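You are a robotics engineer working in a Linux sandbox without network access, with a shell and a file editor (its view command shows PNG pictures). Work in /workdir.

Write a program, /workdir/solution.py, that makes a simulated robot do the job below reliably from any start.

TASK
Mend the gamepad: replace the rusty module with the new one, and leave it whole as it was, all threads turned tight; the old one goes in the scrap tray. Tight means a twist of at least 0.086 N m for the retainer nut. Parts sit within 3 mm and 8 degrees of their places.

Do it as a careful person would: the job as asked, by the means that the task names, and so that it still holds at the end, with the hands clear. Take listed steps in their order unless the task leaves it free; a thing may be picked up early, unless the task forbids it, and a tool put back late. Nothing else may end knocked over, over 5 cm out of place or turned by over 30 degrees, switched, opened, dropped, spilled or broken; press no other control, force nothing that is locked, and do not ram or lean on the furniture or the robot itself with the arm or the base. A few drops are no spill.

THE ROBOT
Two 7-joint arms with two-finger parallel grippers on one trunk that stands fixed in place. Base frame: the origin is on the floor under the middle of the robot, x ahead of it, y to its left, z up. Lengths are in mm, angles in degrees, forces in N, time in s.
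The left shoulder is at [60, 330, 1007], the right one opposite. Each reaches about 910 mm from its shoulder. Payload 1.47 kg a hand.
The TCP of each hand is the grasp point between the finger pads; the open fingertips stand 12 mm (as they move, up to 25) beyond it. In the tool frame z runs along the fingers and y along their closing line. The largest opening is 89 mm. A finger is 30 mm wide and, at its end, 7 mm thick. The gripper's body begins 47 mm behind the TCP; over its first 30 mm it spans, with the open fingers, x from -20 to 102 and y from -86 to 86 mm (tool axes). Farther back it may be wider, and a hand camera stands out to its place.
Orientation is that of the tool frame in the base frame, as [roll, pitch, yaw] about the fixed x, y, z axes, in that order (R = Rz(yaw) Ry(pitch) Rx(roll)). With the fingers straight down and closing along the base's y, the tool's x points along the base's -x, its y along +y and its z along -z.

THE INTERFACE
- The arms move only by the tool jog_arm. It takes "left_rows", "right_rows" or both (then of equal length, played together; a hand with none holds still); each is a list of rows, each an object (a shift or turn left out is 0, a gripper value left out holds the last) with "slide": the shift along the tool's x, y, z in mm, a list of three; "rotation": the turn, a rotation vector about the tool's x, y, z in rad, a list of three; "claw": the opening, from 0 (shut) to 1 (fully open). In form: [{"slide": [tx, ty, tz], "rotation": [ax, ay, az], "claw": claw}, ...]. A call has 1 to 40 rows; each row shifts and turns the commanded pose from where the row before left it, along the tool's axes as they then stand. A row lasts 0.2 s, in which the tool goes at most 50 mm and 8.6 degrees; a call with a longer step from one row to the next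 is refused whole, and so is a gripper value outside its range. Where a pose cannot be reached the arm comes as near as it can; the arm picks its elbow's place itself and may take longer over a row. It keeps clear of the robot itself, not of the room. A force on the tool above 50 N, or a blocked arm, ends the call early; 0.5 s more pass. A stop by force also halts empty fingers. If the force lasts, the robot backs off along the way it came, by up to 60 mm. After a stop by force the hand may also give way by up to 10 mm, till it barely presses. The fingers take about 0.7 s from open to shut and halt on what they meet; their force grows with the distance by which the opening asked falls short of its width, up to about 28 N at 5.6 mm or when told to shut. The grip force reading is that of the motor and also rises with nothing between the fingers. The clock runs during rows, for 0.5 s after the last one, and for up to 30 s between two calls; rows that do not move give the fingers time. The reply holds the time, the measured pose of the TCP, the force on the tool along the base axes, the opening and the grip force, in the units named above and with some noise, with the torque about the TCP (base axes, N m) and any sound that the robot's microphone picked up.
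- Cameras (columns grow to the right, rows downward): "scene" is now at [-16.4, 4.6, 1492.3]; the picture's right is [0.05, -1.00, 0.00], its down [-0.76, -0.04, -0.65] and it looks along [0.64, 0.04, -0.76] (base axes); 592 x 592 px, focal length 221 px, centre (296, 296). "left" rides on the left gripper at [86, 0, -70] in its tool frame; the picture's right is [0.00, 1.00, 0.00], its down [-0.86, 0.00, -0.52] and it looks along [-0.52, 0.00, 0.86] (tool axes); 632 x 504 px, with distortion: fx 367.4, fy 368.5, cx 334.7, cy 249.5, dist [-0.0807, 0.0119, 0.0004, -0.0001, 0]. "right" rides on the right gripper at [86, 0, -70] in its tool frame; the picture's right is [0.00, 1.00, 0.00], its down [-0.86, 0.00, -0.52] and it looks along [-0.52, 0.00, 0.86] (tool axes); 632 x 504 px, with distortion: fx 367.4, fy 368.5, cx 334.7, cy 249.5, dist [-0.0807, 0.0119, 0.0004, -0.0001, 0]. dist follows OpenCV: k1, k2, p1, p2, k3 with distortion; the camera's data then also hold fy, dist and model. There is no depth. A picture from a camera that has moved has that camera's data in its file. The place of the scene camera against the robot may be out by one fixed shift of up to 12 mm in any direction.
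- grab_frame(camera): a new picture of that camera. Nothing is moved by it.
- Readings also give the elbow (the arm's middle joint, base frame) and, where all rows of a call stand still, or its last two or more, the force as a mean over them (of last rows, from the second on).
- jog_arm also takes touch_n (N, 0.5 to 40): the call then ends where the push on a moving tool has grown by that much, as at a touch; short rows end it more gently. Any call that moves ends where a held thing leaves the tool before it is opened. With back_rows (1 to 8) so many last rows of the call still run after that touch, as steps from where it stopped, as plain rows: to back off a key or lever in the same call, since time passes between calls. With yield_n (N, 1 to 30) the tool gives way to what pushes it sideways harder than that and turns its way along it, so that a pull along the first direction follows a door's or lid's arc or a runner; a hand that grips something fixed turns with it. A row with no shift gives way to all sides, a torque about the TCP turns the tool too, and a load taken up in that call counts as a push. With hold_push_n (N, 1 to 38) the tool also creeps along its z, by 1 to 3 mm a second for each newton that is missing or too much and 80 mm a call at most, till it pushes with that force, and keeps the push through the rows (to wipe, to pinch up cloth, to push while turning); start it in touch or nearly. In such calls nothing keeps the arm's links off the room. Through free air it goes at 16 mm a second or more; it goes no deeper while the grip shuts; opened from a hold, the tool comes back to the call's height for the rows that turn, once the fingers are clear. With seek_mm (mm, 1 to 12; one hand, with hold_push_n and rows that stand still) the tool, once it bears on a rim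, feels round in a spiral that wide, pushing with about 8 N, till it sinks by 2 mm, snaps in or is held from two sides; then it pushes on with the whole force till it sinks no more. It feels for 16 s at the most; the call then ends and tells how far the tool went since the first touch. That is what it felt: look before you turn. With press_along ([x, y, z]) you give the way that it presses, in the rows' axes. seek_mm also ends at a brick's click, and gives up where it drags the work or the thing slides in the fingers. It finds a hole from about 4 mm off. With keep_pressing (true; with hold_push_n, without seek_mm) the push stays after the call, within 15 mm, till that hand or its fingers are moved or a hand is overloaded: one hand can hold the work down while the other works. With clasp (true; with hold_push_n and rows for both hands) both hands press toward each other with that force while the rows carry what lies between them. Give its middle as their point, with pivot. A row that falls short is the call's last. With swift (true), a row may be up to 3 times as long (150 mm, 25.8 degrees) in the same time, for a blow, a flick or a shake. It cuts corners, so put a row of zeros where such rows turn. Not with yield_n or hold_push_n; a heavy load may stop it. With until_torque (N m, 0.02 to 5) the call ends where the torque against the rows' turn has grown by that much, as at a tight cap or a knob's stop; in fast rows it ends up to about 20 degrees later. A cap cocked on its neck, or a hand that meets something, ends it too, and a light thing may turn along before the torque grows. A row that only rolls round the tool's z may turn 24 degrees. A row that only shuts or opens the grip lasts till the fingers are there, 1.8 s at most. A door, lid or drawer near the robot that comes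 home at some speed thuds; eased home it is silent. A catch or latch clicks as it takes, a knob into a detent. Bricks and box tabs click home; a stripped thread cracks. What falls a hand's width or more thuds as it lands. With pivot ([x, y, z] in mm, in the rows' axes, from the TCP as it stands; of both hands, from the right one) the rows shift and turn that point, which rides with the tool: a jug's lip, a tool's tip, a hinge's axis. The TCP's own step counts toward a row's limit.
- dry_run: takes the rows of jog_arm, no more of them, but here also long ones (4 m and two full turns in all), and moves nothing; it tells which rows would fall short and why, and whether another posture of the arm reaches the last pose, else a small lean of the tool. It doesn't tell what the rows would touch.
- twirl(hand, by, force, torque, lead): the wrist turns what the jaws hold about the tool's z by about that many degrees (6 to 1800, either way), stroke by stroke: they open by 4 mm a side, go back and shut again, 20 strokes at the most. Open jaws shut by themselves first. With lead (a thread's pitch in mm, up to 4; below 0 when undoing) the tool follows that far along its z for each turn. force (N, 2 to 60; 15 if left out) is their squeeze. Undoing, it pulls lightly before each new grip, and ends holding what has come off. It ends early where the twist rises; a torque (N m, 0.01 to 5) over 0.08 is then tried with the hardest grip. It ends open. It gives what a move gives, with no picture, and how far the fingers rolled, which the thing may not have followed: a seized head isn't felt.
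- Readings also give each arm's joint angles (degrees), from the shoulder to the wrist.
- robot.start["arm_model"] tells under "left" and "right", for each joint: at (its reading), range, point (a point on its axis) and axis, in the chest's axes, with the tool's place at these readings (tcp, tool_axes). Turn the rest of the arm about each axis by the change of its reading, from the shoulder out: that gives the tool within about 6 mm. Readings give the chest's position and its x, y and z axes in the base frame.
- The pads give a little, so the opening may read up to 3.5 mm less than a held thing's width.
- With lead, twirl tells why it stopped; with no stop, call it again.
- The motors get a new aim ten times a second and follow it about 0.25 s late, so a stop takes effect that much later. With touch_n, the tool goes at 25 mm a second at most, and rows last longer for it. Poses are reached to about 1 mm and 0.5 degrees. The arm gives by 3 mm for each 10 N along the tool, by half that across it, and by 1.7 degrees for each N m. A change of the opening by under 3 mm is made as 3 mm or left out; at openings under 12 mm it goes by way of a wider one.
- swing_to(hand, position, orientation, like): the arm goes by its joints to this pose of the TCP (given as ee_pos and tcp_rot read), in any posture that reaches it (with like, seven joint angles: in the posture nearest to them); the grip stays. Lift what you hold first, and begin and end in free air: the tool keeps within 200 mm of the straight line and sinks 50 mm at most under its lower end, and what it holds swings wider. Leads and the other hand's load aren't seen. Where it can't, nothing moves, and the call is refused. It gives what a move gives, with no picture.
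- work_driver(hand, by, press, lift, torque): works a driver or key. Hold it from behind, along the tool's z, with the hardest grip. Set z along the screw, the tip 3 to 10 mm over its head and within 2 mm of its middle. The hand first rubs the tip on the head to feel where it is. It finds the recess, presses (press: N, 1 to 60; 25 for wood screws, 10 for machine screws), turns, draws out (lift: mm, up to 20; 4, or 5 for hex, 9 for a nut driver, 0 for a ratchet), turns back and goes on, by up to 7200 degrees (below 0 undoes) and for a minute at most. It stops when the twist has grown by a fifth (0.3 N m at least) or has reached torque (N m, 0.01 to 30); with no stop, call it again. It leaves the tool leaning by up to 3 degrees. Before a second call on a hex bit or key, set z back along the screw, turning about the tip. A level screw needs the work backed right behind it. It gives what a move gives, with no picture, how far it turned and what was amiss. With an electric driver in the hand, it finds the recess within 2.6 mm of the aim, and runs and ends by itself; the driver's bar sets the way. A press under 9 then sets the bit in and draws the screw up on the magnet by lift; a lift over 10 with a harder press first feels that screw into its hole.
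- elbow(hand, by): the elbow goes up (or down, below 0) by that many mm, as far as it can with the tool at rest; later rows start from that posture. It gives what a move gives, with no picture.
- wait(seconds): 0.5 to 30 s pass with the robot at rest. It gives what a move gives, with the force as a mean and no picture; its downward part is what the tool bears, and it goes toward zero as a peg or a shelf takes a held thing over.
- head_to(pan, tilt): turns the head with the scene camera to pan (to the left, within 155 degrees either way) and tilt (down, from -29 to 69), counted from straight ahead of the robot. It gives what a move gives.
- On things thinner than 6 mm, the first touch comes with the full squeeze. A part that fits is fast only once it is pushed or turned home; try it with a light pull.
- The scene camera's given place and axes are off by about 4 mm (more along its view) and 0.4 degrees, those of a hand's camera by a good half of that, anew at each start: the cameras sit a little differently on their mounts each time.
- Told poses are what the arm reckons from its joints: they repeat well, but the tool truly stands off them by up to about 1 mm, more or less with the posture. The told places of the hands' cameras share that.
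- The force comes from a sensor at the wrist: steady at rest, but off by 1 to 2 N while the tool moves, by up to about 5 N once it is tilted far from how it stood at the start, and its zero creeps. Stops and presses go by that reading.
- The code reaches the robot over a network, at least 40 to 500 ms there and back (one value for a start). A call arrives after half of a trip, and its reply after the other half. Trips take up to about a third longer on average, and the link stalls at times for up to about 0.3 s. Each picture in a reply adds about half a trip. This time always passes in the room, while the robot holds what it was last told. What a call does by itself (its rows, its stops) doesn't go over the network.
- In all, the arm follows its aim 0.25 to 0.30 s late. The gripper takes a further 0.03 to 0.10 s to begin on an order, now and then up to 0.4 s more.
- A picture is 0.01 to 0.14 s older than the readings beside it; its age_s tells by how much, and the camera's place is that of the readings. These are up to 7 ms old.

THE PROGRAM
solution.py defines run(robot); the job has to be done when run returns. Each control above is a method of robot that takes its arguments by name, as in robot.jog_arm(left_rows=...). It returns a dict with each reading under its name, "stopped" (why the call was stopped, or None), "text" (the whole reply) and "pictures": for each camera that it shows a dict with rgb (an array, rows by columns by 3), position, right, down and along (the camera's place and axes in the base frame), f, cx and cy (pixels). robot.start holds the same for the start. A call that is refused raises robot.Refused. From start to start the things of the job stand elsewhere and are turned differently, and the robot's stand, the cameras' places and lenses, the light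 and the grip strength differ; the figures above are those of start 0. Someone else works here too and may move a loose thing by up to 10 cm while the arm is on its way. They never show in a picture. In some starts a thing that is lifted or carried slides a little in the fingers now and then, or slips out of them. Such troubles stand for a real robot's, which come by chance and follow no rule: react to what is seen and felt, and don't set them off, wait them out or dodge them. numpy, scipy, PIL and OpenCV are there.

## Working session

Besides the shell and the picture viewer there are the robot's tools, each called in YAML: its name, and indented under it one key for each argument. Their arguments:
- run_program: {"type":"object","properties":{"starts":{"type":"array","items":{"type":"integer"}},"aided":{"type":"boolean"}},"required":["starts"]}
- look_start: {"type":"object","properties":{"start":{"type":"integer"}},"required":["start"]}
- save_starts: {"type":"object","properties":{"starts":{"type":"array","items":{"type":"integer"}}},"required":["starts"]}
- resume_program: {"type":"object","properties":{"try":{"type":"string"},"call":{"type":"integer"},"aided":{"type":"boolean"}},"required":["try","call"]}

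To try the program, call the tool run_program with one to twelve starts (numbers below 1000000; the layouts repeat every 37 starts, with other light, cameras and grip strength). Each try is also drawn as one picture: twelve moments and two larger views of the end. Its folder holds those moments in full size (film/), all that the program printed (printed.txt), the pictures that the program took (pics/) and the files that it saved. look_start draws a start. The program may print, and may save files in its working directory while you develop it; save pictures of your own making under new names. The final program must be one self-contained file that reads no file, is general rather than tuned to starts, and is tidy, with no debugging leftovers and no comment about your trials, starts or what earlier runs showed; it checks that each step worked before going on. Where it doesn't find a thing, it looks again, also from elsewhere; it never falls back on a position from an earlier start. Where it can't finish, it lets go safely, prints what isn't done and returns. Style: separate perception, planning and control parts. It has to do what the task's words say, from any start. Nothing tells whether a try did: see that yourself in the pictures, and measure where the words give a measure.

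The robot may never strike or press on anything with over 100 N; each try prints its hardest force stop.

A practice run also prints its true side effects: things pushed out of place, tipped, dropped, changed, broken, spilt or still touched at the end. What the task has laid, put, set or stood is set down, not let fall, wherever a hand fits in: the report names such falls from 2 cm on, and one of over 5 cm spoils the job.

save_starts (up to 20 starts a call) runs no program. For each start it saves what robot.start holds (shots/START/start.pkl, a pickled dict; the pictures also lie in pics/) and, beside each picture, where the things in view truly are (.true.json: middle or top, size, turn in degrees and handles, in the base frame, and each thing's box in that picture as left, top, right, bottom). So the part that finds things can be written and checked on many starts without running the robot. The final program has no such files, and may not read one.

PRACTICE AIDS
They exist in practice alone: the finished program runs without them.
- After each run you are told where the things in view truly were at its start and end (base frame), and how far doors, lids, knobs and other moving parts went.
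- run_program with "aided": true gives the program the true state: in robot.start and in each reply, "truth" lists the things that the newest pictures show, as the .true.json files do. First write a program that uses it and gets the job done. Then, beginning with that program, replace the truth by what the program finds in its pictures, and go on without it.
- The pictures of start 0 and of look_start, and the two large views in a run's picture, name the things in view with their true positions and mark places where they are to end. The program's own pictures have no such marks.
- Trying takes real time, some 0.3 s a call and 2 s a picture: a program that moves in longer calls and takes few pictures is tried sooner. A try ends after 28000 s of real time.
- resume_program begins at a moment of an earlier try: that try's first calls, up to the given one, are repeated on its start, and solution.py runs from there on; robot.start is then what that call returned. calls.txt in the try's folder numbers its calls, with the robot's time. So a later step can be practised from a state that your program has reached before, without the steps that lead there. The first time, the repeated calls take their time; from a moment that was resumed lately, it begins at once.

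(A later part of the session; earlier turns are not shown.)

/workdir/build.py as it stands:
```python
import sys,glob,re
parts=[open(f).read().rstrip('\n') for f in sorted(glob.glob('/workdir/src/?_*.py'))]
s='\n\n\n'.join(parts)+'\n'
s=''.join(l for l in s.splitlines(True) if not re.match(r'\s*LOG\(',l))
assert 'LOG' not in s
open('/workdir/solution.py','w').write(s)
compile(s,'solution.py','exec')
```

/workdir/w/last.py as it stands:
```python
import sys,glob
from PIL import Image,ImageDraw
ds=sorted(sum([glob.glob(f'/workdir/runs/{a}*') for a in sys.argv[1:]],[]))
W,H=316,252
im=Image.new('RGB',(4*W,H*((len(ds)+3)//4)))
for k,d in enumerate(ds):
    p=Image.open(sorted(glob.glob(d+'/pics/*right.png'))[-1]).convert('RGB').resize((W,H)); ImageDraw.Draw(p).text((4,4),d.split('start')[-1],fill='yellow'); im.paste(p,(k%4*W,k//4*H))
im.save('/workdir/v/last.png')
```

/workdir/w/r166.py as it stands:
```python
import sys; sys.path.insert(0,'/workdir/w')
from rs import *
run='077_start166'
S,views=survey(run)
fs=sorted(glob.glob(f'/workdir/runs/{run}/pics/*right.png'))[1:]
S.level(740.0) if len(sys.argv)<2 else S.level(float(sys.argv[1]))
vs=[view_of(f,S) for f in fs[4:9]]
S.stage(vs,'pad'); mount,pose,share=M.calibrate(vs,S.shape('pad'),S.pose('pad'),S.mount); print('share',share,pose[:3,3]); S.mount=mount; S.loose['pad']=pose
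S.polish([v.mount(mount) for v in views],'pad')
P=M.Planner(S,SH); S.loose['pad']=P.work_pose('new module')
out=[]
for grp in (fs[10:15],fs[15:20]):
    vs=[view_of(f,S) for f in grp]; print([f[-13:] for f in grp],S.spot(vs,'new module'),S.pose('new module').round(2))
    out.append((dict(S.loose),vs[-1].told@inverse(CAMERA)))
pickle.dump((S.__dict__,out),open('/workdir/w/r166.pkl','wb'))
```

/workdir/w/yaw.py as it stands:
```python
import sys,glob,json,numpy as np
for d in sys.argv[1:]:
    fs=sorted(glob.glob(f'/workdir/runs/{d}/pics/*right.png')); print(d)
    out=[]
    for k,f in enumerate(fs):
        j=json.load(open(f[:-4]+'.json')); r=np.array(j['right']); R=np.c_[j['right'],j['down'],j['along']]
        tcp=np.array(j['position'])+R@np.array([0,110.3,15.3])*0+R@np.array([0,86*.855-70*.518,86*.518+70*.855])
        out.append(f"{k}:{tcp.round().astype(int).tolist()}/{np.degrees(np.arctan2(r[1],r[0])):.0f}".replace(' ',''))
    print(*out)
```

```bash
cd /workdir && python3 build.py && diff solution.py w/final_078.py; cp solution.py w/cand_079.py; md5sum solution.py; python3 w/r166.py | head -3; awk 'length>130' solution.py | wc -l
```

```text
791,796c791,794
<         return self.accept(name, self.steadied(name, moved(pose, (known - pose)[2, 3] * UP)), share)
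< 
<     def steadied(self, name, pose):
<         """A fitted pose with the known turn where that does not show: round things, and rust as brown as the bench."""
<         shows = KINDS[kind(name)][2] and name != 'old module'
<         return pose if shows else frame(pose[:3, 3], self.loose[name][:3, :3])
---
>         # The turn of a round thing does not show, nor does that of the rusty module, which is as brown as the bench.
>         if name == 'old module' or not KINDS[kind(name)][2]:
>             pose = frame(pose[:3, 3], known[:3, :3])
>         return self.accept(name, moved(pose, (known - pose)[2, 3] * UP), share)
826c824
<                 self.loose[name] = self.steadied(name, pose)
---
>                 self.loose[name] = pose
ad8bc79b42aca0fde34573e783cc03b3  solution.py
share 0.8256880733944955 [618.22508562 -81.6139141  740.        ]
['048_right.png', '050_right.png', '053_right.png', '056_right.png', '060_right.png'] True [[ 0.0000e+00  2.8000e-01  9.6000e-01  7.9387e+02]
 [-0.0000e+00  9.6000e-01 -2.8000e-01 -7.5050e+01]
0
```

run_program:
  starts: [182,183,184,185,186,187,188,189,190,191,192,193]
  aided: false

```text
start 182: the program ran to its end; ended at 964 s after 523 calls; force stops 0; side effects: none; picture: runs/079_start182/film.png
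truly, at the start (base frame, mm): gamepad body middle [545.0, -138.0, 766.0], turned 2.0 degrees; module middle [709.0, -53.0, 750.0], turned -76.0 degrees; top shell middle [545.0, -138.0, 770.0], turned 2.0 degrees; direction cross middle [489.0, -112.0, 791.0], turned 2.0 degrees; thumb cap middle [515.0, -130.0, 795.0], turned 2.0 degrees; thumb cap middle [575.0, -128.0, 795.0], turned 2.0 degrees; scrap tray top [333.0, -101.0, 744.0], turned -29.0 degrees; leaflet middle [425.0, 104.0, 873.0], turned 0.0 degrees; scrap tray middle [333.0, -101.0, 751.0], turned -29.0 degrees; pulley sheave middle [395.0, 285.0, 749.0], turned 180.0 degrees; pulley sheave middle [490.0, 285.0, 749.0], turned 180.0 degrees
truly, at the end (base frame, mm): gamepad body middle [545.0, -138.0, 766.0], turned 2.0 degrees; module middle [515.0, -130.0, 774.0], turned -178.0 degrees; top shell middle [545.0, -138.0, 770.0], turned 2.0 degrees; direction cross middle [489.0, -112.0, 791.0], turned 1.0 degrees; thumb cap middle [515.0, -130.0, 795.0], turned 1.0 degrees; thumb cap middle [575.0, -127.0, 795.0], turned 3.0 degrees; rusty module middle [333.0, -101.0, 764.0], turned 61.0 degrees; scrap tray top [334.0, -100.0, 744.0], turned -29.0 degrees; knurled nut middle [490.0, 445.0, 747.0], turned -180.0 degrees; cover plate middle [670.0, 440.0, 754.0], turned 180.0 degrees; flanged bearing middle [495.0, 370.0, 748.0], turned 180.0 degrees; cover rest middle [670.0, 440.0, 746.0], turned 180.0 degrees; knurled nut middle [420.0, 445.0, 747.0], turned -180.0 degrees; flanged bearing middle [433.0, 370.0, 748.0], turned 180.0 degrees; pulley sheave middle [490.0, 285.0, 749.0], turned 180.0 degrees; pulley wall plate middle [670.0, 305.0, 776.0], turned 180.0 degrees
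The gamepad is mended, and the rusty module lies in the scrap tray.

start 183: the program ran to its end; ended at 1101 s after 551 calls; force stops 0; side effects: none; picture: runs/079_start183/film.png
truly, at the start (base frame, mm): gamepad body middle [706.0, -159.0, 766.0], turned -76.0 degrees; module middle [874.0, -194.0, 750.0], turned 12.0 degrees; top shell middle [706.0, -159.0, 770.0], turned -76.0 degrees; direction cross middle [720.0, -99.0, 791.0], turned -76.0 degrees; thumb cap middle [708.0, -128.0, 795.0], turned -76.0 degrees; thumb cap middle [722.0, -186.0, 795.0], turned -76.0 degrees; scrap tray top [606.0, 111.0, 744.0], turned -71.0 degrees; scrap tray middle [606.0, 111.0, 751.0], turned -71.0 degrees
truly, at the end (base frame, mm): gamepad body middle [706.0, -159.0, 766.0], turned -76.0 degrees; top shell middle [706.0, -159.0, 770.0], turned -76.0 degrees; thumb cap middle [722.0, -186.0, 795.0], turned -76.0 degrees; rusty module middle [606.0, 112.0, 764.0], turned 19.0 degrees; scrap tray top [607.0, 112.0, 744.0], turned -71.0 degrees
The gamepad is mended, and the rusty module lies in the scrap tray.

start 184: the program ran to its end; ended at 1154 s after 559 calls; force stops 0; side effects: none; picture: runs/079_start184/film.png
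truly, at the start (base frame, mm): gamepad body middle [649.0, -238.0, 766.0], turned -53.0 degrees; module middle [822.0, -354.0, 750.0], turned 84.0 degrees; top shell middle [649.0, -238.0, 770.0], turned -53.0 degrees; direction cross middle [639.0, -177.0, 791.0], turned -53.0 degrees; thumb cap middle [638.0, -209.0, 795.0], turned -53.0 degrees; thumb cap middle [674.0, -257.0, 795.0], turned -53.0 degrees; scrap tray top [578.0, -48.0, 744.0], turned -63.0 degrees; scrap tray middle [578.0, -48.0, 751.0], turned -63.0 degrees; leaflet middle [727.0, 56.0, 873.0], turned -45.0 degrees
truly, at the end (base frame, mm): gamepad body middle [649.0, -238.0, 766.0], turned -53.0 degrees; module middle [638.0, -209.0, 774.0], turned 127.0 degrees; top shell middle [649.0, -238.0, 770.0], turned -53.0 degrees; direction cross middle [639.0, -177.0, 791.0], turned -54.0 degrees; thumb cap middle [638.0, -209.0, 795.0], turned -56.0 degrees; thumb cap middle [674.0, -257.0, 795.0], turned -41.0 degrees; rusty module middle [577.0, -49.0, 764.0], turned 27.0 degrees; scrap tray top [578.0, -48.0, 744.0], turned -63.0 degrees
The gamepad is mended, and the rusty module lies in the scrap tray.

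start 185: the program ran to its end; ended at 1246 s after 597 calls; force stops 0; side effects: none; picture: runs/079_start185/film.png
truly, at the start (base frame, mm): gamepad body middle [634.0, -49.0, 766.0], turned -58.0 degrees; module middle [783.0, -92.0, 750.0], turned -171.0 degrees; top shell middle [634.0, -49.0, 770.0], turned -58.0 degrees; direction cross middle [629.0, 13.0, 791.0], turned -58.0 degrees; thumb cap middle [626.0, -19.0, 795.0], turned -58.0 degrees; thumb cap middle [658.0, -70.0, 795.0], turned -58.0 degrees; scrap tray top [503.0, 95.0, 744.0], turned -124.0 degrees; scrap tray middle [503.0, 95.0, 751.0], turned -124.0 degrees; leaflet middle [727.0, 197.0, 873.0], turned -45.0 degrees
truly, at the end (base frame, mm): gamepad body middle [635.0, -49.0, 766.0], turned -58.0 degrees; module middle [627.0, -19.0, 774.0], turned -148.0 degrees; top shell middle [635.0, -49.0, 770.0], turned -58.0 degrees; direction cross middle [630.0, 13.0, 791.0], turned -58.0 degrees; thumb cap middle [627.0, -19.0, 795.0], turned -59.0 degrees; thumb cap middle [658.0, -70.0, 795.0], turned -57.0 degrees; rusty module middle [504.0, 95.0, 764.0], turned 146.0 degrees; scrap tray top [504.0, 95.0, 744.0], turned -124.0 degrees; leaflet middle [727.0, 197.0, 873.0], turned -45.0 degrees
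Mishap: the fingers missed the nut.
The gamepad is mended, and the rusty module lies in the scrap tray.

start 186: the program ran to its end; ended at 1145 s after 578 calls; force stops 0; side effects: none; picture: runs/079_start186/film.png
truly, at the start (base frame, mm): gamepad body middle [626.0, -64.0, 766.0], turned -7.0 degrees; module middle [780.0, -112.0, 750.0], turned 16.0 degrees; top shell middle [626.0, -64.0, 770.0], turned -7.0 degrees; direction cross middle [574.0, -29.0, 791.0], turned -7.0 degrees; thumb cap middle [597.0, -51.0, 795.0], turned -7.0 degrees; thumb cap middle [657.0, -58.0, 795.0], turned -7.0 degrees; scrap tray top [566.0, 147.0, 744.0], turned -62.0 degrees; scrap tray middle [566.0, 147.0, 751.0], turned -62.0 degrees
truly, at the end (base frame, mm): gamepad body middle [625.0, -64.0, 766.0], turned -7.0 degrees; top shell middle [625.0, -64.0, 770.0], turned -7.0 degrees; direction cross middle [574.0, -29.0, 791.0], turned -8.0 degrees; thumb cap middle [596.0, -51.0, 795.0], turned -10.0 degrees; thumb cap middle [656.0, -59.0, 795.0], turned -4.0 degrees; rusty module middle [566.0, 147.0, 764.0], turned 28.0 degrees; scrap tray top [566.0, 148.0, 744.0], turned -62.0 degrees
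Mishap: the load slipped out of the fingers.
The gamepad is mended, and the rusty module lies in the scrap tray.

start 187: the program ran to its end; ended at 1023 s after 568 calls; force stops 0; side effects: none; picture: runs/079_start187/film.png
truly, at the start (base frame, mm): gamepad body middle [590.0, -235.0, 766.0], turned -76.0 degrees; module middle [657.0, -78.0, 750.0], turned 68.0 degrees; top shell middle [590.0, -235.0, 770.0], turned -76.0 degrees; direction cross middle [605.0, -175.0, 791.0], turned -76.0 degrees; thumb cap middle [592.0, -204.0, 795.0], turned -76.0 degrees; thumb cap middle [606.0, -262.0, 795.0], turned -76.0 degrees; scrap tray top [503.0, -31.0, 744.0], turned -85.0 degrees; scrap tray middle [503.0, -31.0, 751.0], turned -85.0 degrees; leaflet middle [692.0, 91.0, 873.0], turned -45.0 degrees
truly, at the end (base frame, mm): gamepad body middle [590.0, -235.0, 766.0], turned -77.0 degrees; module middle [592.0, -204.0, 774.0], turned 104.0 degrees; top shell middle [590.0, -235.0, 770.0], turned -77.0 degrees; direction cross middle [605.0, -175.0, 791.0], turned -78.0 degrees; thumb cap middle [592.0, -204.0, 795.0], turned -77.0 degrees; thumb cap middle [606.0, -262.0, 795.0], turned -76.0 degrees; rusty module middle [503.0, -31.0, 764.0], turned 5.0 degrees; scrap tray top [503.0, -31.0, 744.0], turned -85.0 degrees
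The gamepad is mended, and the rusty module lies in the scrap tray.

start 188: the program ran to its end; ended at 1015 s after 547 calls; force stops 0; side effects: none; picture: runs/079_start188/film.png
truly, at the start (base frame, mm): gamepad body middle [522.0, 7.0, 766.0], turned -59.0 degrees; module middle [839.0, -87.0, 750.0], turned -156.0 degrees; top shell middle [522.0, 7.0, 770.0], turned -59.0 degrees; direction cross middle [517.0, 68.0, 791.0], turned -59.0 degrees; thumb cap middle [514.0, 37.0, 795.0], turned -59.0 degrees; thumb cap middle [545.0, -14.0, 795.0], turned -59.0 degrees; scrap tray top [633.0, 81.0, 744.0], turned -51.0 degrees; scrap tray middle [633.0, 81.0, 751.0], turned -51.0 degrees; leaflet middle [763.0, 233.0, 873.0], turned -45.0 degrees
truly, at the end (base frame, mm): gamepad body middle [522.0, 6.0, 766.0], turned -58.0 degrees; top shell middle [522.0, 6.0, 770.0], turned -59.0 degrees; direction cross middle [517.0, 68.0, 791.0], turned -58.0 degrees; thumb cap middle [514.0, 37.0, 795.0], turned -62.0 degrees; thumb cap middle [545.0, -15.0, 795.0], turned -58.0 degrees; rusty module middle [633.0, 81.0, 764.0], turned 40.0 degrees; scrap tray top [633.0, 81.0, 744.0], turned -51.0 degrees; leaflet middle [763.0, 233.0, 873.0], turned -45.0 degrees
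The gamepad is mended, and the rusty module lies in the scrap tray.

start 189: the program ran to its end; ended at 1018 s after 529 calls; force stops 0; side effects: none; picture: runs/079_start189/film.png
truly, at the start (base frame, mm): gamepad body middle [699.0, -157.0, 766.0], turned -127.0 degrees; module middle [653.0, -87.0, 750.0], turned -131.0 degrees; top shell middle [699.0, -157.0, 770.0], turned -127.0 degrees; thumb cap middle [688.0, -187.0, 795.0], turned -127.0 degrees; scrap tray top [570.0, -1.0, 744.0], turned 176.0 degrees; scrap tray middle [570.0, -1.0, 751.0], turned 176.0 degrees; leaflet middle [763.0, 162.0, 873.0], turned -45.0 degrees
truly, at the end (base frame, mm): gamepad body middle [700.0, -156.0, 766.0], turned -127.0 degrees; module middle [725.0, -138.0, 774.0], turned 53.0 degrees; top shell middle [700.0, -156.0, 770.0], turned -127.0 degrees; thumb cap middle [689.0, -186.0, 795.0], turned -125.0 degrees; rusty module middle [572.0, -2.0, 764.0], turned 84.0 degrees; scrap tray top [570.0, -1.0, 744.0], turned 176.0 degrees
The gamepad is mended, and the rusty module lies in the scrap tray.

start 190: the program ran to its end; ended at 1110 s after 581 calls; force stops 0; side effects: none; picture: runs/079_start190/film.png
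truly, at the start (base frame, mm): gamepad body middle [637.0, -144.0, 766.0], turned -70.0 degrees; module middle [492.0, 103.0, 750.0], turned 108.0 degrees; top shell middle [637.0, -144.0, 770.0], turned -70.0 degrees; direction cross middle [644.0, -83.0, 791.0], turned -70.0 degrees; thumb cap middle [635.0, -113.0, 795.0], turned -70.0 degrees; thumb cap middle [656.0, -169.0, 795.0], turned -70.0 degrees; scrap tray top [424.0, 19.0, 744.0], turned -34.0 degrees; scrap tray middle [424.0, 19.0, 751.0], turned -34.0 degrees; leaflet middle [692.0, 162.0, 873.0], turned -45.0 degrees
truly, at the end (base frame, mm): gamepad body middle [637.0, -145.0, 766.0], turned -69.0 degrees; module middle [635.0, -114.0, 774.0], turned 110.0 degrees; top shell middle [637.0, -145.0, 770.0], turned -69.0 degrees; direction cross middle [644.0, -83.0, 791.0], turned -70.0 degrees; thumb cap middle [635.0, -114.0, 795.0], turned -71.0 degrees; thumb cap middle [656.0, -170.0, 795.0], turned -70.0 degrees; rusty module middle [424.0, 19.0, 764.0], turned 56.0 degrees; scrap tray top [424.0, 20.0, 744.0], turned -34.0 degrees; leaflet middle [692.0, 162.0, 873.0], turned -45.0 degrees
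Mishap: the load slipped out of the fingers.
The gamepad is mended, and the rusty module lies in the scrap tray.

start 191: the program ran to its end; ended at 1092 s after 554 calls; force stops 0; side effects: none; picture: runs/079_start191/film.png
truly, at the start (base frame, mm): gamepad body middle [701.0, -125.0, 766.0], turned -5.0 degrees; module middle [839.0, -182.0, 750.0], turned 11.0 degrees; top shell middle [701.0, -125.0, 770.0], turned -5.0 degrees; direction cross middle [649.0, -92.0, 791.0], turned -5.0 degrees; thumb cap middle [672.0, -114.0, 795.0], turned -5.0 degrees; thumb cap middle [732.0, -119.0, 795.0], turned -5.0 degrees; scrap tray top [538.0, 109.0, 744.0], turned 176.0 degrees; scrap tray middle [538.0, 109.0, 751.0], turned 176.0 degrees; leaflet middle [798.0, 197.0, 873.0], turned -45.0 degrees
truly, at the end (base frame, mm): gamepad body middle [701.0, -124.0, 766.0], turned -5.0 degrees; module middle [672.0, -113.0, 774.0], turned 176.0 degrees; top shell middle [701.0, -124.0, 770.0], turned -5.0 degrees; direction cross middle [649.0, -92.0, 791.0], turned -5.0 degrees; thumb cap middle [672.0, -113.0, 795.0], turned -6.0 degrees; thumb cap middle [732.0, -118.0, 795.0], turned -5.0 degrees; rusty module middle [540.0, 110.0, 764.0], turned 87.0 degrees; scrap tray top [539.0, 110.0, 744.0], turned 176.0 degrees
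The gamepad is mended, and the rusty module lies in the scrap tray.

start 192: the program ran to its end; ended at 1038 s after 552 calls; force stops 0; side effects: none; picture: runs/079_start192/film.png
truly, at the start (base frame, mm): gamepad body middle [664.0, -160.0, 766.0], turned -99.0 degrees; module middle [738.0, -16.0, 750.0], turned 170.0 degrees; top shell middle [664.0, -160.0, 770.0], turned -99.0 degrees; direction cross middle [700.0, -110.0, 791.0], turned -99.0 degrees; thumb cap middle [678.0, -132.0, 795.0], turned -99.0 degrees; thumb cap middle [668.0, -191.0, 795.0], turned -99.0 degrees; scrap tray top [579.0, -1.0, 744.0], turned -76.0 degrees; scrap tray middle [579.0, -1.0, 751.0], turned -76.0 degrees
truly, at the end (base frame, mm): gamepad body middle [664.0, -160.0, 766.0], turned -99.0 degrees; module middle [677.0, -132.0, 774.0], turned 81.0 degrees; top shell middle [664.0, -160.0, 770.0], turned -99.0 degrees; direction cross middle [700.0, -110.0, 791.0], turned -100.0 degrees; thumb cap middle [677.0, -132.0, 795.0], turned -102.0 degrees; rusty module middle [579.0, -1.0, 764.0], turned 14.0 degrees; scrap tray top [580.0, -1.0, 744.0], turned -76.0 degrees
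Mishap: the load slipped out of the fingers.
The gamepad is mended, and the rusty module lies in the scrap tray.

start 193: the program ran to its end; ended at 1225 s after 621 calls; force stops 0; side effects: none; picture: runs/079_start193/film.png
truly, at the start (base frame, mm): gamepad body middle [640.0, -158.0, 766.0], turned -18.0 degrees; module middle [739.0, -266.0, 750.0], turned 50.0 degrees; top shell middle [640.0, -158.0, 770.0], turned -18.0 degrees; direction cross middle [596.0, -115.0, 791.0], turned -18.0 degrees; thumb cap middle [614.0, -140.0, 795.0], turned -18.0 degrees; thumb cap middle [671.0, -159.0, 795.0], turned -18.0 degrees; scrap tray top [467.0, 23.0, 744.0], turned 57.0 degrees; scrap tray middle [467.0, 23.0, 751.0], turned 57.0 degrees; leaflet middle [727.0, 127.0, 873.0], turned -45.0 degrees
truly, at the end (base frame, mm): gamepad body middle [640.0, -159.0, 766.0], turned -18.0 degrees; module middle [614.0, -141.0, 774.0], turned 162.0 degrees; top shell middle [640.0, -159.0, 770.0], turned -18.0 degrees; direction cross middle [596.0, -115.0, 791.0], turned -19.0 degrees; thumb cap middle [614.0, -141.0, 795.0], turned -19.0 degrees; thumb cap middle [671.0, -160.0, 795.0], turned -17.0 degrees; rusty module middle [467.0, 22.0, 764.0], turned 146.0 degrees; scrap tray top [467.0, 23.0, 744.0], turned 57.0 degrees
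Mishap: the load slipped out of the fingers.
Mishap: the load slipped out of the fingers.
The gamepad is mended, and the rusty module lies in the scrap tray.
```

```bash
cd /workdir && cp solution.py w/final_079.py && cp -r src src_bak_079 && python3 w/last.py 079 && python3 w/yaw.py 079_start184
```

```text
079_start184
0:[466,-372,1027]/90 1:[414,-200,1096]/-90 2:[482,60,1095]/-90 3:[683,-11,1096]/-90 4:[681,-279,1095]/-90 5:[658,-232,878]/29 6:[659,-232,968]/-26 7:[658,-231,878]/-81 8:[658,-232,878]/-136 9:[659,-232,968]/169 10:[665,-229,836]/36 11:[791,-353,874]/19 12:[766,-351,960]/-38 13:[791,-353,873]/-92 14:[791,-352,874]/-145 15:[767,-352,960]/157 16:[825,-353,818]/-96 17:[557,-164,878]/38 18:[557,-162,969]/-16 19:[558,-164,877]/-72 20:[557,-164,878]/-127 21:[558,-164,969]/178 22:[558,-157,821]/-5 23:[555,-148,879]/40 24:[555,-148,968]/-15 25:[556,-148,878]/-70 26:[556,-148,878]/-125 27:[557,-148,969]/-180 28:[679,-233,869]/-60 29:[681,-234,868]/-60 30:[660,-293,867]/-162 31:[706,-219,863]/-65 32:[676,-268,838]/-20 33:[678,-269,836]/-20 34:[670,-264,852]/141 35:[671,-265,856]/51 36:[672,-264,844]/163 37:[671,-265,884]/163 38:[679,-235,834]/163 39:[680,-236,835]/163 40:[541,-245,820]/-177 41:[579,-46,844]/-66 42:[577,-48,825]/-62 43:[556,-148,821]/-7 44:[680,-236,836]/163 45:[679,-235,868]/163 46:[662,-294,869]/162 47:[597,-236,817]/163 48:[670,-265,844]/162 49:[540,-196,819]/69 50:[671,-265,849]/162 51:[670,-263,851]/51 52:[785,-345,822]/-40 53:[582,-238,856]/-18 54:[672,-264,861]/162 55:[733,-452,816]/-106 56:[707,-218,865]/-63 57:[707,-218,871]/-63 58:[699,-420,821]/-162 59:[659,-294,869]/-163 60:[659,-294,877]/-162 61:[660,-379,822]/-20 62:[682,-238,868]/-60 63:[679,-238,878]/-60 64:[677,-272,837]/-20 65:[664,-228,836]/37
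```

View /workdir/v/last.png

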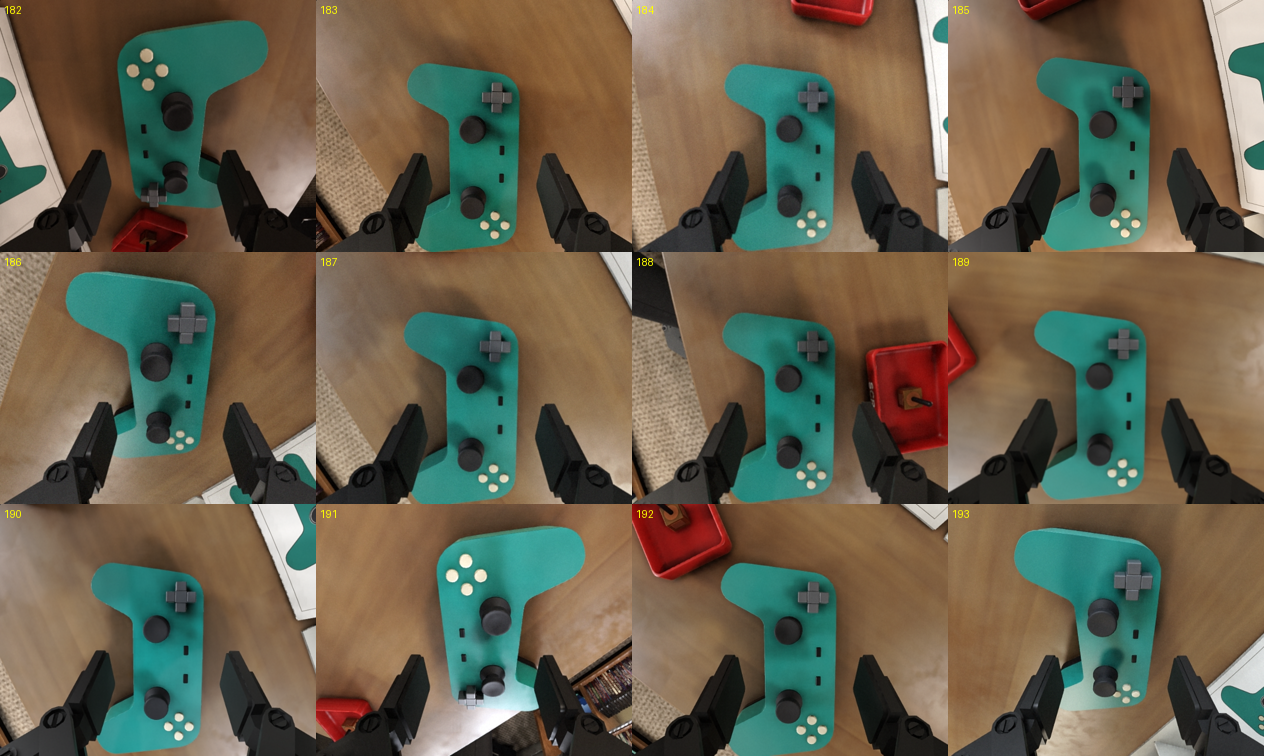

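run_program:
  starts: [194,195,196,197,198,199,200,201,202,204,205,206]
  aided: false

```text
start 194: the program ran to its end; ended at 1088 s after 576 calls; force stops 0; side effects: none; picture: runs/080_start194/film.png
truly, at the start (base frame, mm): gamepad body middle [607.0, -133.0, 766.0], turned -103.0 degrees; module middle [605.0, 30.0, 750.0], turned 26.0 degrees; top shell middle [607.0, -133.0, 770.0], turned -103.0 degrees; thumb cap middle [622.0, -106.0, 795.0], turned -103.0 degrees; thumb cap middle [609.0, -164.0, 795.0], turned -103.0 degrees; scrap tray top [491.0, 61.0, 744.0], turned -64.0 degrees; scrap tray middle [491.0, 61.0, 751.0], turned -64.0 degrees; leaflet middle [692.0, 162.0, 873.0], turned -45.0 degrees
truly, at the end (base frame, mm): gamepad body middle [610.0, -133.0, 766.0], turned -101.0 degrees; module middle [625.0, -105.0, 774.0], turned 79.0 degrees; top shell middle [610.0, -133.0, 770.0], turned -101.0 degrees; thumb cap middle [625.0, -105.0, 795.0], turned -103.0 degrees; thumb cap middle [613.0, -164.0, 795.0], turned -129.0 degrees; rusty module middle [491.0, 60.0, 764.0], turned 26.0 degrees; scrap tray top [491.0, 61.0, 744.0], turned -64.0 degrees; leaflet middle [692.0, 162.0, 873.0], turned -45.0 degrees
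Mishap: the load slipped out of the fingers.
The gamepad is mended, and the rusty module lies in the scrap tray.

start 195: the program ran to its end; ended at 1036 s after 552 calls; force stops 0; side effects: none; picture: runs/080_start195/film.png
truly, at the start (base frame, mm): gamepad body middle [630.0, -106.0, 766.0], turned -5.0 degrees; module middle [560.0, 99.0, 750.0], turned 72.0 degrees; top shell middle [630.0, -106.0, 770.0], turned -5.0 degrees; direction cross middle [578.0, -73.0, 791.0], turned -5.0 degrees; thumb cap middle [601.0, -94.0, 795.0], turned -5.0 degrees; thumb cap middle [661.0, -100.0, 795.0], turned -5.0 degrees; scrap tray top [445.0, 91.0, 744.0], turned -51.0 degrees; scrap tray middle [445.0, 91.0, 751.0], turned -51.0 degrees; leaflet middle [692.0, 162.0, 873.0], turned -45.0 degrees
truly, at the end (base frame, mm): gamepad body middle [630.0, -106.0, 766.0], turned -5.0 degrees; module middle [601.0, -94.0, 774.0], turned 175.0 degrees; top shell middle [630.0, -106.0, 770.0], turned -5.0 degrees; direction cross middle [578.0, -73.0, 791.0], turned -5.0 degrees; thumb cap middle [601.0, -94.0, 795.0], turned -9.0 degrees; thumb cap middle [661.0, -99.0, 795.0], turned -4.0 degrees; rusty module middle [445.0, 90.0, 764.0], turned 38.0 degrees; scrap tray top [445.0, 91.0, 744.0], turned -51.0 degrees; leaflet middle [692.0, 162.0, 873.0], turned -45.0 degrees
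The gamepad is mended, and the rusty module lies in the scrap tray.

start 196: the program ran to its end; ended at 1230 s after 565 calls; force stops 0; side effects: none; picture: runs/080_start196/film.png
truly, at the start (base frame, mm): gamepad body middle [599.0, -63.0, 766.0], turned -87.0 degrees; module middle [877.0, -203.0, 750.0], turned 70.0 degrees; top shell middle [599.0, -63.0, 770.0], turned -87.0 degrees; direction cross middle [623.0, -6.0, 791.0], turned -87.0 degrees; thumb cap middle [606.0, -32.0, 795.0], turned -87.0 degrees; thumb cap middle [610.0, -92.0, 795.0], turned -87.0 degrees; scrap tray top [538.0, 158.0, 744.0], turned -56.0 degrees; scrap tray middle [538.0, 158.0, 751.0], turned -56.0 degrees; leaflet middle [727.0, 197.0, 873.0], turned -45.0 degrees
truly, at the end (base frame, mm): gamepad body middle [599.0, -62.0, 766.0], turned -87.0 degrees; top shell middle [599.0, -62.0, 770.0], turned -87.0 degrees; direction cross middle [623.0, -6.0, 791.0], turned -89.0 degrees; thumb cap middle [606.0, -32.0, 795.0], turned -89.0 degrees; thumb cap middle [609.0, -92.0, 795.0], turned -86.0 degrees; rusty module middle [539.0, 158.0, 764.0], turned 124.0 degrees; scrap tray top [538.0, 158.0, 744.0], turned -56.0 degrees; leaflet middle [727.0, 197.0, 873.0], turned -45.0 degrees
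The gamepad is mended, and the rusty module lies in the scrap tray.

start 197: the program ran to its end; ended at 1153 s after 537 calls; force stops 0; side effects: none; picture: runs/080_start197/film.png
truly, at the start (base frame, mm): gamepad body middle [654.0, -77.0, 766.0], turned -76.0 degrees; module middle [818.0, -212.0, 750.0], turned 157.0 degrees; top shell middle [654.0, -77.0, 770.0], turned -76.0 degrees; direction cross middle [668.0, -17.0, 791.0], turned -76.0 degrees; thumb cap middle [655.0, -46.0, 795.0], turned -76.0 degrees; thumb cap middle [670.0, -104.0, 795.0], turned -76.0 degrees; scrap tray top [478.0, 108.0, 744.0], turned -70.0 degrees; scrap tray middle [478.0, 108.0, 751.0], turned -70.0 degrees; leaflet middle [727.0, 197.0, 873.0], turned -45.0 degrees
truly, at the end (base frame, mm): gamepad body middle [653.0, -77.0, 766.0], turned -77.0 degrees; top shell middle [653.0, -77.0, 770.0], turned -77.0 degrees; direction cross middle [668.0, -17.0, 791.0], turned -76.0 degrees; thumb cap middle [655.0, -46.0, 795.0], turned -77.0 degrees; thumb cap middle [669.0, -104.0, 795.0], turned -76.0 degrees; rusty module middle [476.0, 107.0, 764.0], turned 20.0 degrees; scrap tray top [478.0, 108.0, 744.0], turned -70.0 degrees; leaflet middle [727.0, 197.0, 873.0], turned -45.0 degrees
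The gamepad is mended, and the rusty module lies in the scrap tray.

start 198: the program ran to its end; ended at 1248 s after 682 calls; force stops 0; side effects: none; picture: runs/080_start198/film.png
truly, at the start (base frame, mm): gamepad body middle [684.0, -199.0, 766.0], turned -64.0 degrees; module middle [793.0, -87.0, 750.0], turned -32.0 degrees; top shell middle [684.0, -199.0, 770.0], turned -64.0 degrees; direction cross middle [685.0, -138.0, 791.0], turned -64.0 degrees; thumb cap middle [679.0, -168.0, 795.0], turned -64.0 degrees; thumb cap middle [705.0, -223.0, 795.0], turned -64.0 degrees; scrap tray top [558.0, 63.0, 744.0], turned 37.0 degrees; scrap tray middle [558.0, 63.0, 751.0], turned 37.0 degrees; leaflet middle [727.0, 197.0, 873.0], turned -45.0 degrees
truly, at the end (base frame, mm): gamepad body middle [685.0, -199.0, 766.0], turned -65.0 degrees; top shell middle [685.0, -199.0, 770.0], turned -64.0 degrees; direction cross middle [687.0, -137.0, 791.0], turned -64.0 degrees; thumb cap middle [680.0, -168.0, 795.0], turned -71.0 degrees; thumb cap middle [706.0, -222.0, 795.0], turned -124.0 degrees; rusty module middle [559.0, 62.0, 764.0], turned 127.0 degrees; scrap tray top [558.0, 64.0, 744.0], turned 37.0 degrees; leaflet middle [727.0, 197.0, 873.0], turned -45.0 degrees
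Mishap: the shell did not come to rest on the bench.
Mishap: the load slipped out of the fingers.
Mishap: no grip suits the right cap.
Mishap: the load slipped out of the fingers.
Mishap: the load slipped out of the fingers.
The gamepad is mended, and the rusty module lies in the scrap tray.

start 199: the program ran to its end; ended at 1014 s after 532 calls; force stops 0; side effects: none; picture: runs/080_start199/film.png
truly, at the start (base frame, mm): gamepad body middle [653.0, -159.0, 766.0], turned -43.0 degrees; module middle [444.0, -82.0, 750.0], turned -29.0 degrees; top shell middle [653.0, -159.0, 770.0], turned -43.0 degrees; direction cross middle [632.0, -101.0, 791.0], turned -43.0 degrees; thumb cap middle [637.0, -132.0, 795.0], turned -43.0 degrees; thumb cap middle [681.0, -173.0, 795.0], turned -43.0 degrees; scrap tray top [488.0, 71.0, 744.0], turned 56.0 degrees; scrap tray middle [488.0, 71.0, 751.0], turned 56.0 degrees; leaflet middle [692.0, 162.0, 873.0], turned -45.0 degrees
truly, at the end (base frame, mm): gamepad body middle [653.0, -159.0, 766.0], turned -43.0 degrees; module middle [637.0, -132.0, 774.0], turned 137.0 degrees; top shell middle [653.0, -159.0, 770.0], turned -43.0 degrees; direction cross middle [632.0, -101.0, 791.0], turned -44.0 degrees; thumb cap middle [637.0, -132.0, 795.0], turned -44.0 degrees; thumb cap middle [681.0, -173.0, 795.0], turned -40.0 degrees; rusty module middle [488.0, 71.0, 764.0], turned 146.0 degrees; scrap tray top [488.0, 71.0, 744.0], turned 56.0 degrees; leaflet middle [692.0, 162.0, 873.0], turned -45.0 degrees
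The gamepad is mended, and the rusty module lies in the scrap tray.

start 200: the program ran to its end; ended at 1015 s after 540 calls; force stops 0; side effects: none; picture: runs/080_start200/film.png
truly, at the start (base frame, mm): gamepad body middle [513.0, 38.0, 766.0], turned -35.0 degrees; module middle [729.0, -188.0, 750.0], turned -130.0 degrees; top shell middle [513.0, 38.0, 770.0], turned -35.0 degrees; direction cross middle [484.0, 93.0, 791.0], turned -35.0 degrees; thumb cap middle [494.0, 63.0, 795.0], turned -35.0 degrees; thumb cap middle [543.0, 29.0, 795.0], turned -35.0 degrees; scrap tray top [612.0, -126.0, 744.0], turned -32.0 degrees; scrap tray middle [612.0, -126.0, 751.0], turned -32.0 degrees; leaflet middle [692.0, 162.0, 873.0], turned -45.0 degrees
truly, at the end (base frame, mm): gamepad body middle [514.0, 37.0, 766.0], turned -34.0 degrees; top shell middle [514.0, 37.0, 770.0], turned -34.0 degrees; direction cross middle [484.0, 91.0, 791.0], turned -36.0 degrees; thumb cap middle [494.0, 62.0, 795.0], turned -38.0 degrees; thumb cap middle [544.0, 28.0, 795.0], turned -33.0 degrees; rusty module middle [612.0, -125.0, 764.0], turned -122.0 degrees; scrap tray top [613.0, -126.0, 744.0], turned -32.0 degrees; leaflet middle [692.0, 162.0, 873.0], turned -45.0 degrees
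The gamepad is mended, and the rusty module lies in the scrap tray.

start 201: the program ran to its end; ended at 996 s after 532 calls; force stops 0; side effects: none; picture: runs/080_start201/film.png
truly, at the start (base frame, mm): gamepad body middle [541.0, -127.0, 766.0], turned -59.0 degrees; module middle [734.0, -53.0, 750.0], turned 81.0 degrees; top shell middle [541.0, -127.0, 770.0], turned -59.0 degrees; direction cross middle [537.0, -66.0, 791.0], turned -59.0 degrees; thumb cap middle [533.0, -97.0, 795.0], turned -59.0 degrees; thumb cap middle [565.0, -148.0, 795.0], turned -59.0 degrees; scrap tray top [379.0, -163.0, 744.0], turned 9.0 degrees; leaflet middle [425.0, 104.0, 873.0], turned 0.0 degrees; scrap tray middle [379.0, -163.0, 751.0], turned 9.0 degrees; pulley sheave middle [395.0, 285.0, 749.0], turned 180.0 degrees; pulley sheave middle [490.0, 285.0, 749.0], turned 180.0 degrees; flanged bearing middle [433.0, 370.0, 748.0], turned 180.0 degrees
truly, at the end (base frame, mm): gamepad body middle [541.0, -128.0, 766.0], turned -58.0 degrees; module middle [533.0, -97.0, 774.0], turned 122.0 degrees; top shell middle [541.0, -128.0, 770.0], turned -58.0 degrees; direction cross middle [536.0, -66.0, 791.0], turned -60.0 degrees; thumb cap middle [533.0, -97.0, 795.0], turned -59.0 degrees; thumb cap middle [565.0, -148.0, 795.0], turned -58.0 degrees; rusty module middle [379.0, -165.0, 764.0], turned 100.0 degrees; scrap tray top [379.0, -163.0, 744.0], turned 9.0 degrees; knurled nut middle [490.0, 445.0, 747.0], turned -180.0 degrees; cover plate middle [670.0, 440.0, 754.0], turned 180.0 degrees; flanged bearing middle [495.0, 370.0, 748.0], turned 180.0 degrees; cover rest middle [670.0, 440.0, 746.0], turned 180.0 degrees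; knurled nut middle [420.0, 445.0, 747.0], turned -180.0 degrees; flanged bearing middle [433.0, 370.0, 748.0], turned 180.0 degrees; pulley sheave middle [490.0, 285.0, 749.0], turned 180.0 degrees; pulley wall plate middle [670.0, 305.0, 776.0], turned 180.0 degrees
The gamepad is mended, and the rusty module lies in the scrap tray.

start 202: the program ran to its end; ended at 1002 s after 547 calls; force stops 0; side effects: none; picture: runs/080_start202/film.png
truly, at the start (base frame, mm): gamepad body middle [625.0, 5.0, 766.0], turned -16.0 degrees; module middle [744.0, -140.0, 750.0], turned 174.0 degrees; top shell middle [625.0, 5.0, 770.0], turned -16.0 degrees; direction cross middle [581.0, 47.0, 791.0], turned -16.0 degrees; thumb cap middle [599.0, 22.0, 795.0], turned -16.0 degrees; thumb cap middle [657.0, 5.0, 795.0], turned -16.0 degrees; scrap tray top [523.0, 172.0, 744.0], turned -37.0 degrees; scrap tray middle [523.0, 172.0, 751.0], turned -37.0 degrees; leaflet middle [727.0, 197.0, 873.0], turned -45.0 degrees
truly, at the end (base frame, mm): gamepad body middle [625.0, 5.0, 766.0], turned -16.0 degrees; top shell middle [625.0, 5.0, 770.0], turned -16.0 degrees; direction cross middle [580.0, 47.0, 791.0], turned -16.0 degrees; thumb cap middle [599.0, 22.0, 795.0], turned -16.0 degrees; thumb cap middle [657.0, 6.0, 795.0], turned -14.0 degrees; rusty module middle [524.0, 172.0, 764.0], turned 143.0 degrees; scrap tray top [523.0, 172.0, 744.0], turned -37.0 degrees; leaflet middle [727.0, 197.0, 873.0], turned -45.0 degrees
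The gamepad is mended, and the rusty module lies in the scrap tray.

start 204: the program ran to its end; ended at 1111 s after 592 calls; force stops 0; side effects: none; picture: runs/080_start204/film.png
truly, at the start (base frame, mm): gamepad body middle [578.0, 20.0, 766.0], turned -41.0 degrees; module middle [670.0, 76.0, 750.0], turned -43.0 degrees; top shell middle [578.0, 20.0, 770.0], turned -41.0 degrees; direction cross middle [555.0, 77.0, 791.0], turned -41.0 degrees; thumb cap middle [562.0, 46.0, 795.0], turned -41.0 degrees; thumb cap middle [607.0, 7.0, 795.0], turned -41.0 degrees; scrap tray top [588.0, 174.0, 744.0], turned -42.0 degrees; scrap tray middle [588.0, 174.0, 751.0], turned -42.0 degrees; leaflet middle [763.0, 232.0, 873.0], turned -45.0 degrees
truly, at the end (base frame, mm): gamepad body middle [579.0, 20.0, 766.0], turned -41.0 degrees; module middle [562.0, 46.0, 774.0], turned 140.0 degrees; top shell middle [579.0, 20.0, 770.0], turned -41.0 degrees; direction cross middle [555.0, 77.0, 791.0], turned -42.0 degrees; thumb cap middle [562.0, 46.0, 795.0], turned -42.0 degrees; thumb cap middle [607.0, 7.0, 795.0], turned -40.0 degrees; rusty module middle [589.0, 174.0, 764.0], turned 48.0 degrees; scrap tray top [589.0, 174.0, 744.0], turned -42.0 degrees; leaflet middle [763.0, 232.0, 873.0], turned -45.0 degrees
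Mishap: the shell has slid in the fingers.
The gamepad is mended, and the rusty module lies in the scrap tray.

start 205: the program ran to its end; ended at 1016 s after 554 calls; force stops 0; side effects: none; picture: runs/080_start205/film.png
truly, at the start (base frame, mm): gamepad body middle [700.0, -124.0, 766.0], turned 4.0 degrees; module middle [716.0, 49.0, 750.0], turned -110.0 degrees; top shell middle [700.0, -124.0, 770.0], turned 4.0 degrees; direction cross middle [643.0, -100.0, 791.0], turned 4.0 degrees; thumb cap middle [669.0, -117.0, 795.0], turned 4.0 degrees; thumb cap middle [729.0, -113.0, 795.0], turned 4.0 degrees; scrap tray top [489.0, 88.0, 744.0], turned 69.0 degrees; scrap tray middle [489.0, 88.0, 751.0], turned 69.0 degrees
truly, at the end (base frame, mm): gamepad body middle [700.0, -124.0, 766.0], turned 4.0 degrees; module middle [670.0, -117.0, 774.0], turned -176.0 degrees; top shell middle [700.0, -124.0, 770.0], turned 4.0 degrees; direction cross middle [643.0, -100.0, 791.0], turned 4.0 degrees; thumb cap middle [670.0, -117.0, 795.0], turned 3.0 degrees; thumb cap middle [730.0, -113.0, 795.0], turned 7.0 degrees; rusty module middle [490.0, 88.0, 764.0], turned 159.0 degrees; scrap tray top [489.0, 89.0, 744.0], turned 69.0 degrees; leaflet middle [763.0, 233.0, 873.0], turned -45.0 degrees
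The gamepad is mended, and the rusty module lies in the scrap tray.

start 206: the program ran to its end; ended at 1319 s after 643 calls; force stops 0; side effects: none; picture: runs/080_start206/film.png
truly, at the start (base frame, mm): gamepad body middle [668.0, 15.0, 766.0], turned -89.0 degrees; module middle [849.0, -215.0, 750.0], turned -138.0 degrees; top shell middle [668.0, 15.0, 770.0], turned -89.0 degrees; direction cross middle [696.0, 70.0, 791.0], turned -89.0 degrees; thumb cap middle [677.0, 45.0, 795.0], turned -89.0 degrees; thumb cap middle [678.0, -15.0, 795.0], turned -89.0 degrees; scrap tray top [609.0, 216.0, 744.0], turned -50.0 degrees; scrap tray middle [609.0, 216.0, 751.0], turned -50.0 degrees
truly, at the end (base frame, mm): gamepad body middle [669.0, 16.0, 766.0], turned -89.0 degrees; module middle [677.0, 46.0, 774.0], turned 91.0 degrees; top shell middle [669.0, 16.0, 770.0], turned -89.0 degrees; direction cross middle [696.0, 71.0, 791.0], turned -92.0 degrees; thumb cap middle [677.0, 46.0, 795.0], turned -93.0 degrees; thumb cap middle [678.0, -14.0, 795.0], turned -88.0 degrees; rusty module middle [612.0, 218.0, 764.0], turned 40.0 degrees; scrap tray top [610.0, 216.0, 744.0], turned -50.0 degrees; scrap tray middle [610.0, 216.0, 751.0], turned -50.0 degrees
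Mishap: the load slipped out of the fingers.
Mishap: the cross has slid in the fingers.
The gamepad is mended, and the rusty module lies in the scrap tray.
```

```bash
cd /workdir && python3 w/last.py 080 && python3 w/yaw.py 080_start198 080_start194
```

```text
080_start198
0:[436,-262,1063]/90 1:[412,-200,1096]/-90 2:[483,61,1097]/-90 3:[683,-10,1096]/-90 4:[682,-279,1097]/-90 5:[694,-192,880]/32 6:[666,-197,966]/-23 7:[694,-191,879]/-78 8:[695,-192,880]/-133 9:[666,-198,966]/172 10:[701,-194,836]/26 11:[761,-97,873]/39 12:[738,-105,960]/-18 13:[762,-98,874]/-72 14:[762,-98,874]/-126 15:[739,-106,961]/178 16:[789,-84,821]/-122 17:[524,-59,878]/50 18:[523,-59,969]/-4 19:[524,-60,878]/-60 20:[524,-59,878]/-115 21:[524,-59,969]/-170 22:[524,-68,821]/178 23:[507,-52,878]/52 24:[508,-51,968]/-3 25:[508,-52,878]/-58 26:[508,-52,879]/-113 27:[508,-52,968]/-168 28:[667,-97,869]/-56 29:[669,-98,867]/-56 30:[652,-155,867]/-158 31:[694,-79,865]/-61 32:[670,-132,839]/-16 33:[670,-132,836]/-16 34:[793,-200,785]/-36 35:[652,-126,878]/39 36:[804,-340,866]/21 37:[766,-338,950]/-38 38:[804,-340,868]/-91 39:[803,-340,869]/-144 40:[767,-340,950]/158 41:[663,-128,851]/154 42:[663,-127,855]/63 43:[662,-127,845]/164 44:[653,-125,879]/39 45:[661,-128,879]/39 46:[662,-127,968]/-17 47:[662,-128,878]/-71 48:[662,-128,879]/-126 49:[663,-128,969]/179 50:[662,-127,844]/164 51:[663,-128,885]/164 52:[669,-98,835]/164 53:[670,-98,836]/164 54:[530,-133,821]/-156 55:[559,64,846]/37 56:[559,62,826]/37 57:[508,-52,822]/-141 58:[671,-98,834]/164 59:[671,-98,869]/164 60:[653,-155,869]/164 61:[588,-109,816]/164 62:[579,-105,817]/165 63:[663,-127,844]/164 64:[514,-99,818]/53 65:[663,-128,849]/164 66:[662,-127,851]/64 67:[846,-353,823]/-98 68:[575,-103,857]/-16 69:[663,-127,861]/165 70:[740,-306,818]/-120 71:[695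,-77,863]/-60 72:[695,-78,872]/-60 73:[708,-277,822]/-158 74:[652,-122,877]/39 75:[764,-268,877]/25 76:[724,-270,960]/-31 77:[765,-266,877]/-85 78:[766,-267,877]/-139 79:[725,-271,960]/164 80:[784,-259,820]/160 81:[572,-108,878]/43 82:[571,-108,970]/-12 83:[573,-108,878]/-67 84:[573,-108,878]/-122 85:[573,-109,969]/-176 86:[572,-107,821]/-61 87:[653,-121,879]/39 88:[572,-107,878]/43 89:[573,-107,968]/-11 90:[573,-107,878]/-67 91:[573,-107,878]/-121 92:[573,-108,969]/-177 93:[573,-107,821]/-74 94:[652,-121,878]/39 95:[572,-108,878]/43 96:[573,-107,969]/-11 97:[572,-108,879]/-66 98:[573,-108,879]/-121 99:[573,-107,968]/-177 100:[572,-108,821]/-88 101:[653,-152,868]/-160 102:[653,-153,878]/-160 103:[667,-243,822]/-16 104:[671,-95,869]/-58 105:[671,-95,878]/-58 106:[669,-129,837]/-18 107:[702,-193,837]/25
080_start194
0:[410,-272,1043]/90 1:[413,-200,1095]/-90 2:[482,61,1095]/-90 3:[683,-11,1097]/-90 4:[682,-280,1097]/-90 5:[613,-133,879]/39 6:[614,-134,968]/-15 7:[613,-133,877]/-71 8:[614,-134,878]/-126 9:[614,-134,968]/179 10:[604,28,877]/53 11:[581,13,966]/-2 12:[605,28,877]/-57 13:[606,29,878]/-112 14:[581,12,966]/-167 15:[601,28,819]/-64 16:[493,-51,878]/53 17:[493,-51,968]/-2 18:[493,-52,877]/-57 19:[494,-52,877]/-112 20:[493,-51,968]/-167 21:[499,-49,820]/-64 22:[612,-253,878]/28 23:[612,-251,968]/-27 24:[613,-252,877]/-82 25:[613,-252,877]/-137 26:[613,-252,969]/168 27:[623,-105,870]/-53 28:[623,-105,868]/-53 29:[610,-165,867]/-155 30:[647,-85,862]/-58 31:[627,-140,837]/-13 32:[625,-139,835]/-13 33:[749,-218,780]/-13 34:[617,-136,850]/154 35:[616,-136,854]/64 36:[617,-136,846]/168 37:[617,-136,884]/168 38:[621,-107,832]/168 39:[623,-106,835]/168 40:[485,-125,820]/-172 41:[491,63,845]/-64 42:[491,60,827]/-64 43:[611,-253,821]/16 44:[622,-106,834]/168 45:[623,-107,869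]/167 46:[610,-165,869]/168 47:[541,-124,816]/168 48:[617,-136,843]/168 49:[499,-43,818]/77 50:[617,-136,850]/168 51:[617,-138,851]/64 52:[749,-218,821]/-12 53:[528,-118,856]/-13 54:[619,-136,860]/168 55:[732,-323,816]/-57 56:[649,-84,864]/-57 57:[649,-85,871]/-57 58:[684,-332,822]/-155 59:[610,-134,877]/39 60:[613,-165,878]/37 61:[612,-165,967]/-18 62:[614,-165,878]/-73 63:[613,-165,878]/-129 64:[615,-166,969]/177 65:[577,-212,865]/132 66:[548,-108,878]/44 67:[549,-108,968]/-11 68:[547,-108,878]/-66 69:[549,-107,879]/-121 70:[547,-109,967]/-175 71:[546,-108,820]/-20 72:[614,-165,869]/-154 73:[613,-165,877]/-153 74:[644,-299,820]/-53 75:[625,-105,868]/-52 76:[625,-105,878]/-52 77:[630,-102,877]/-52
```

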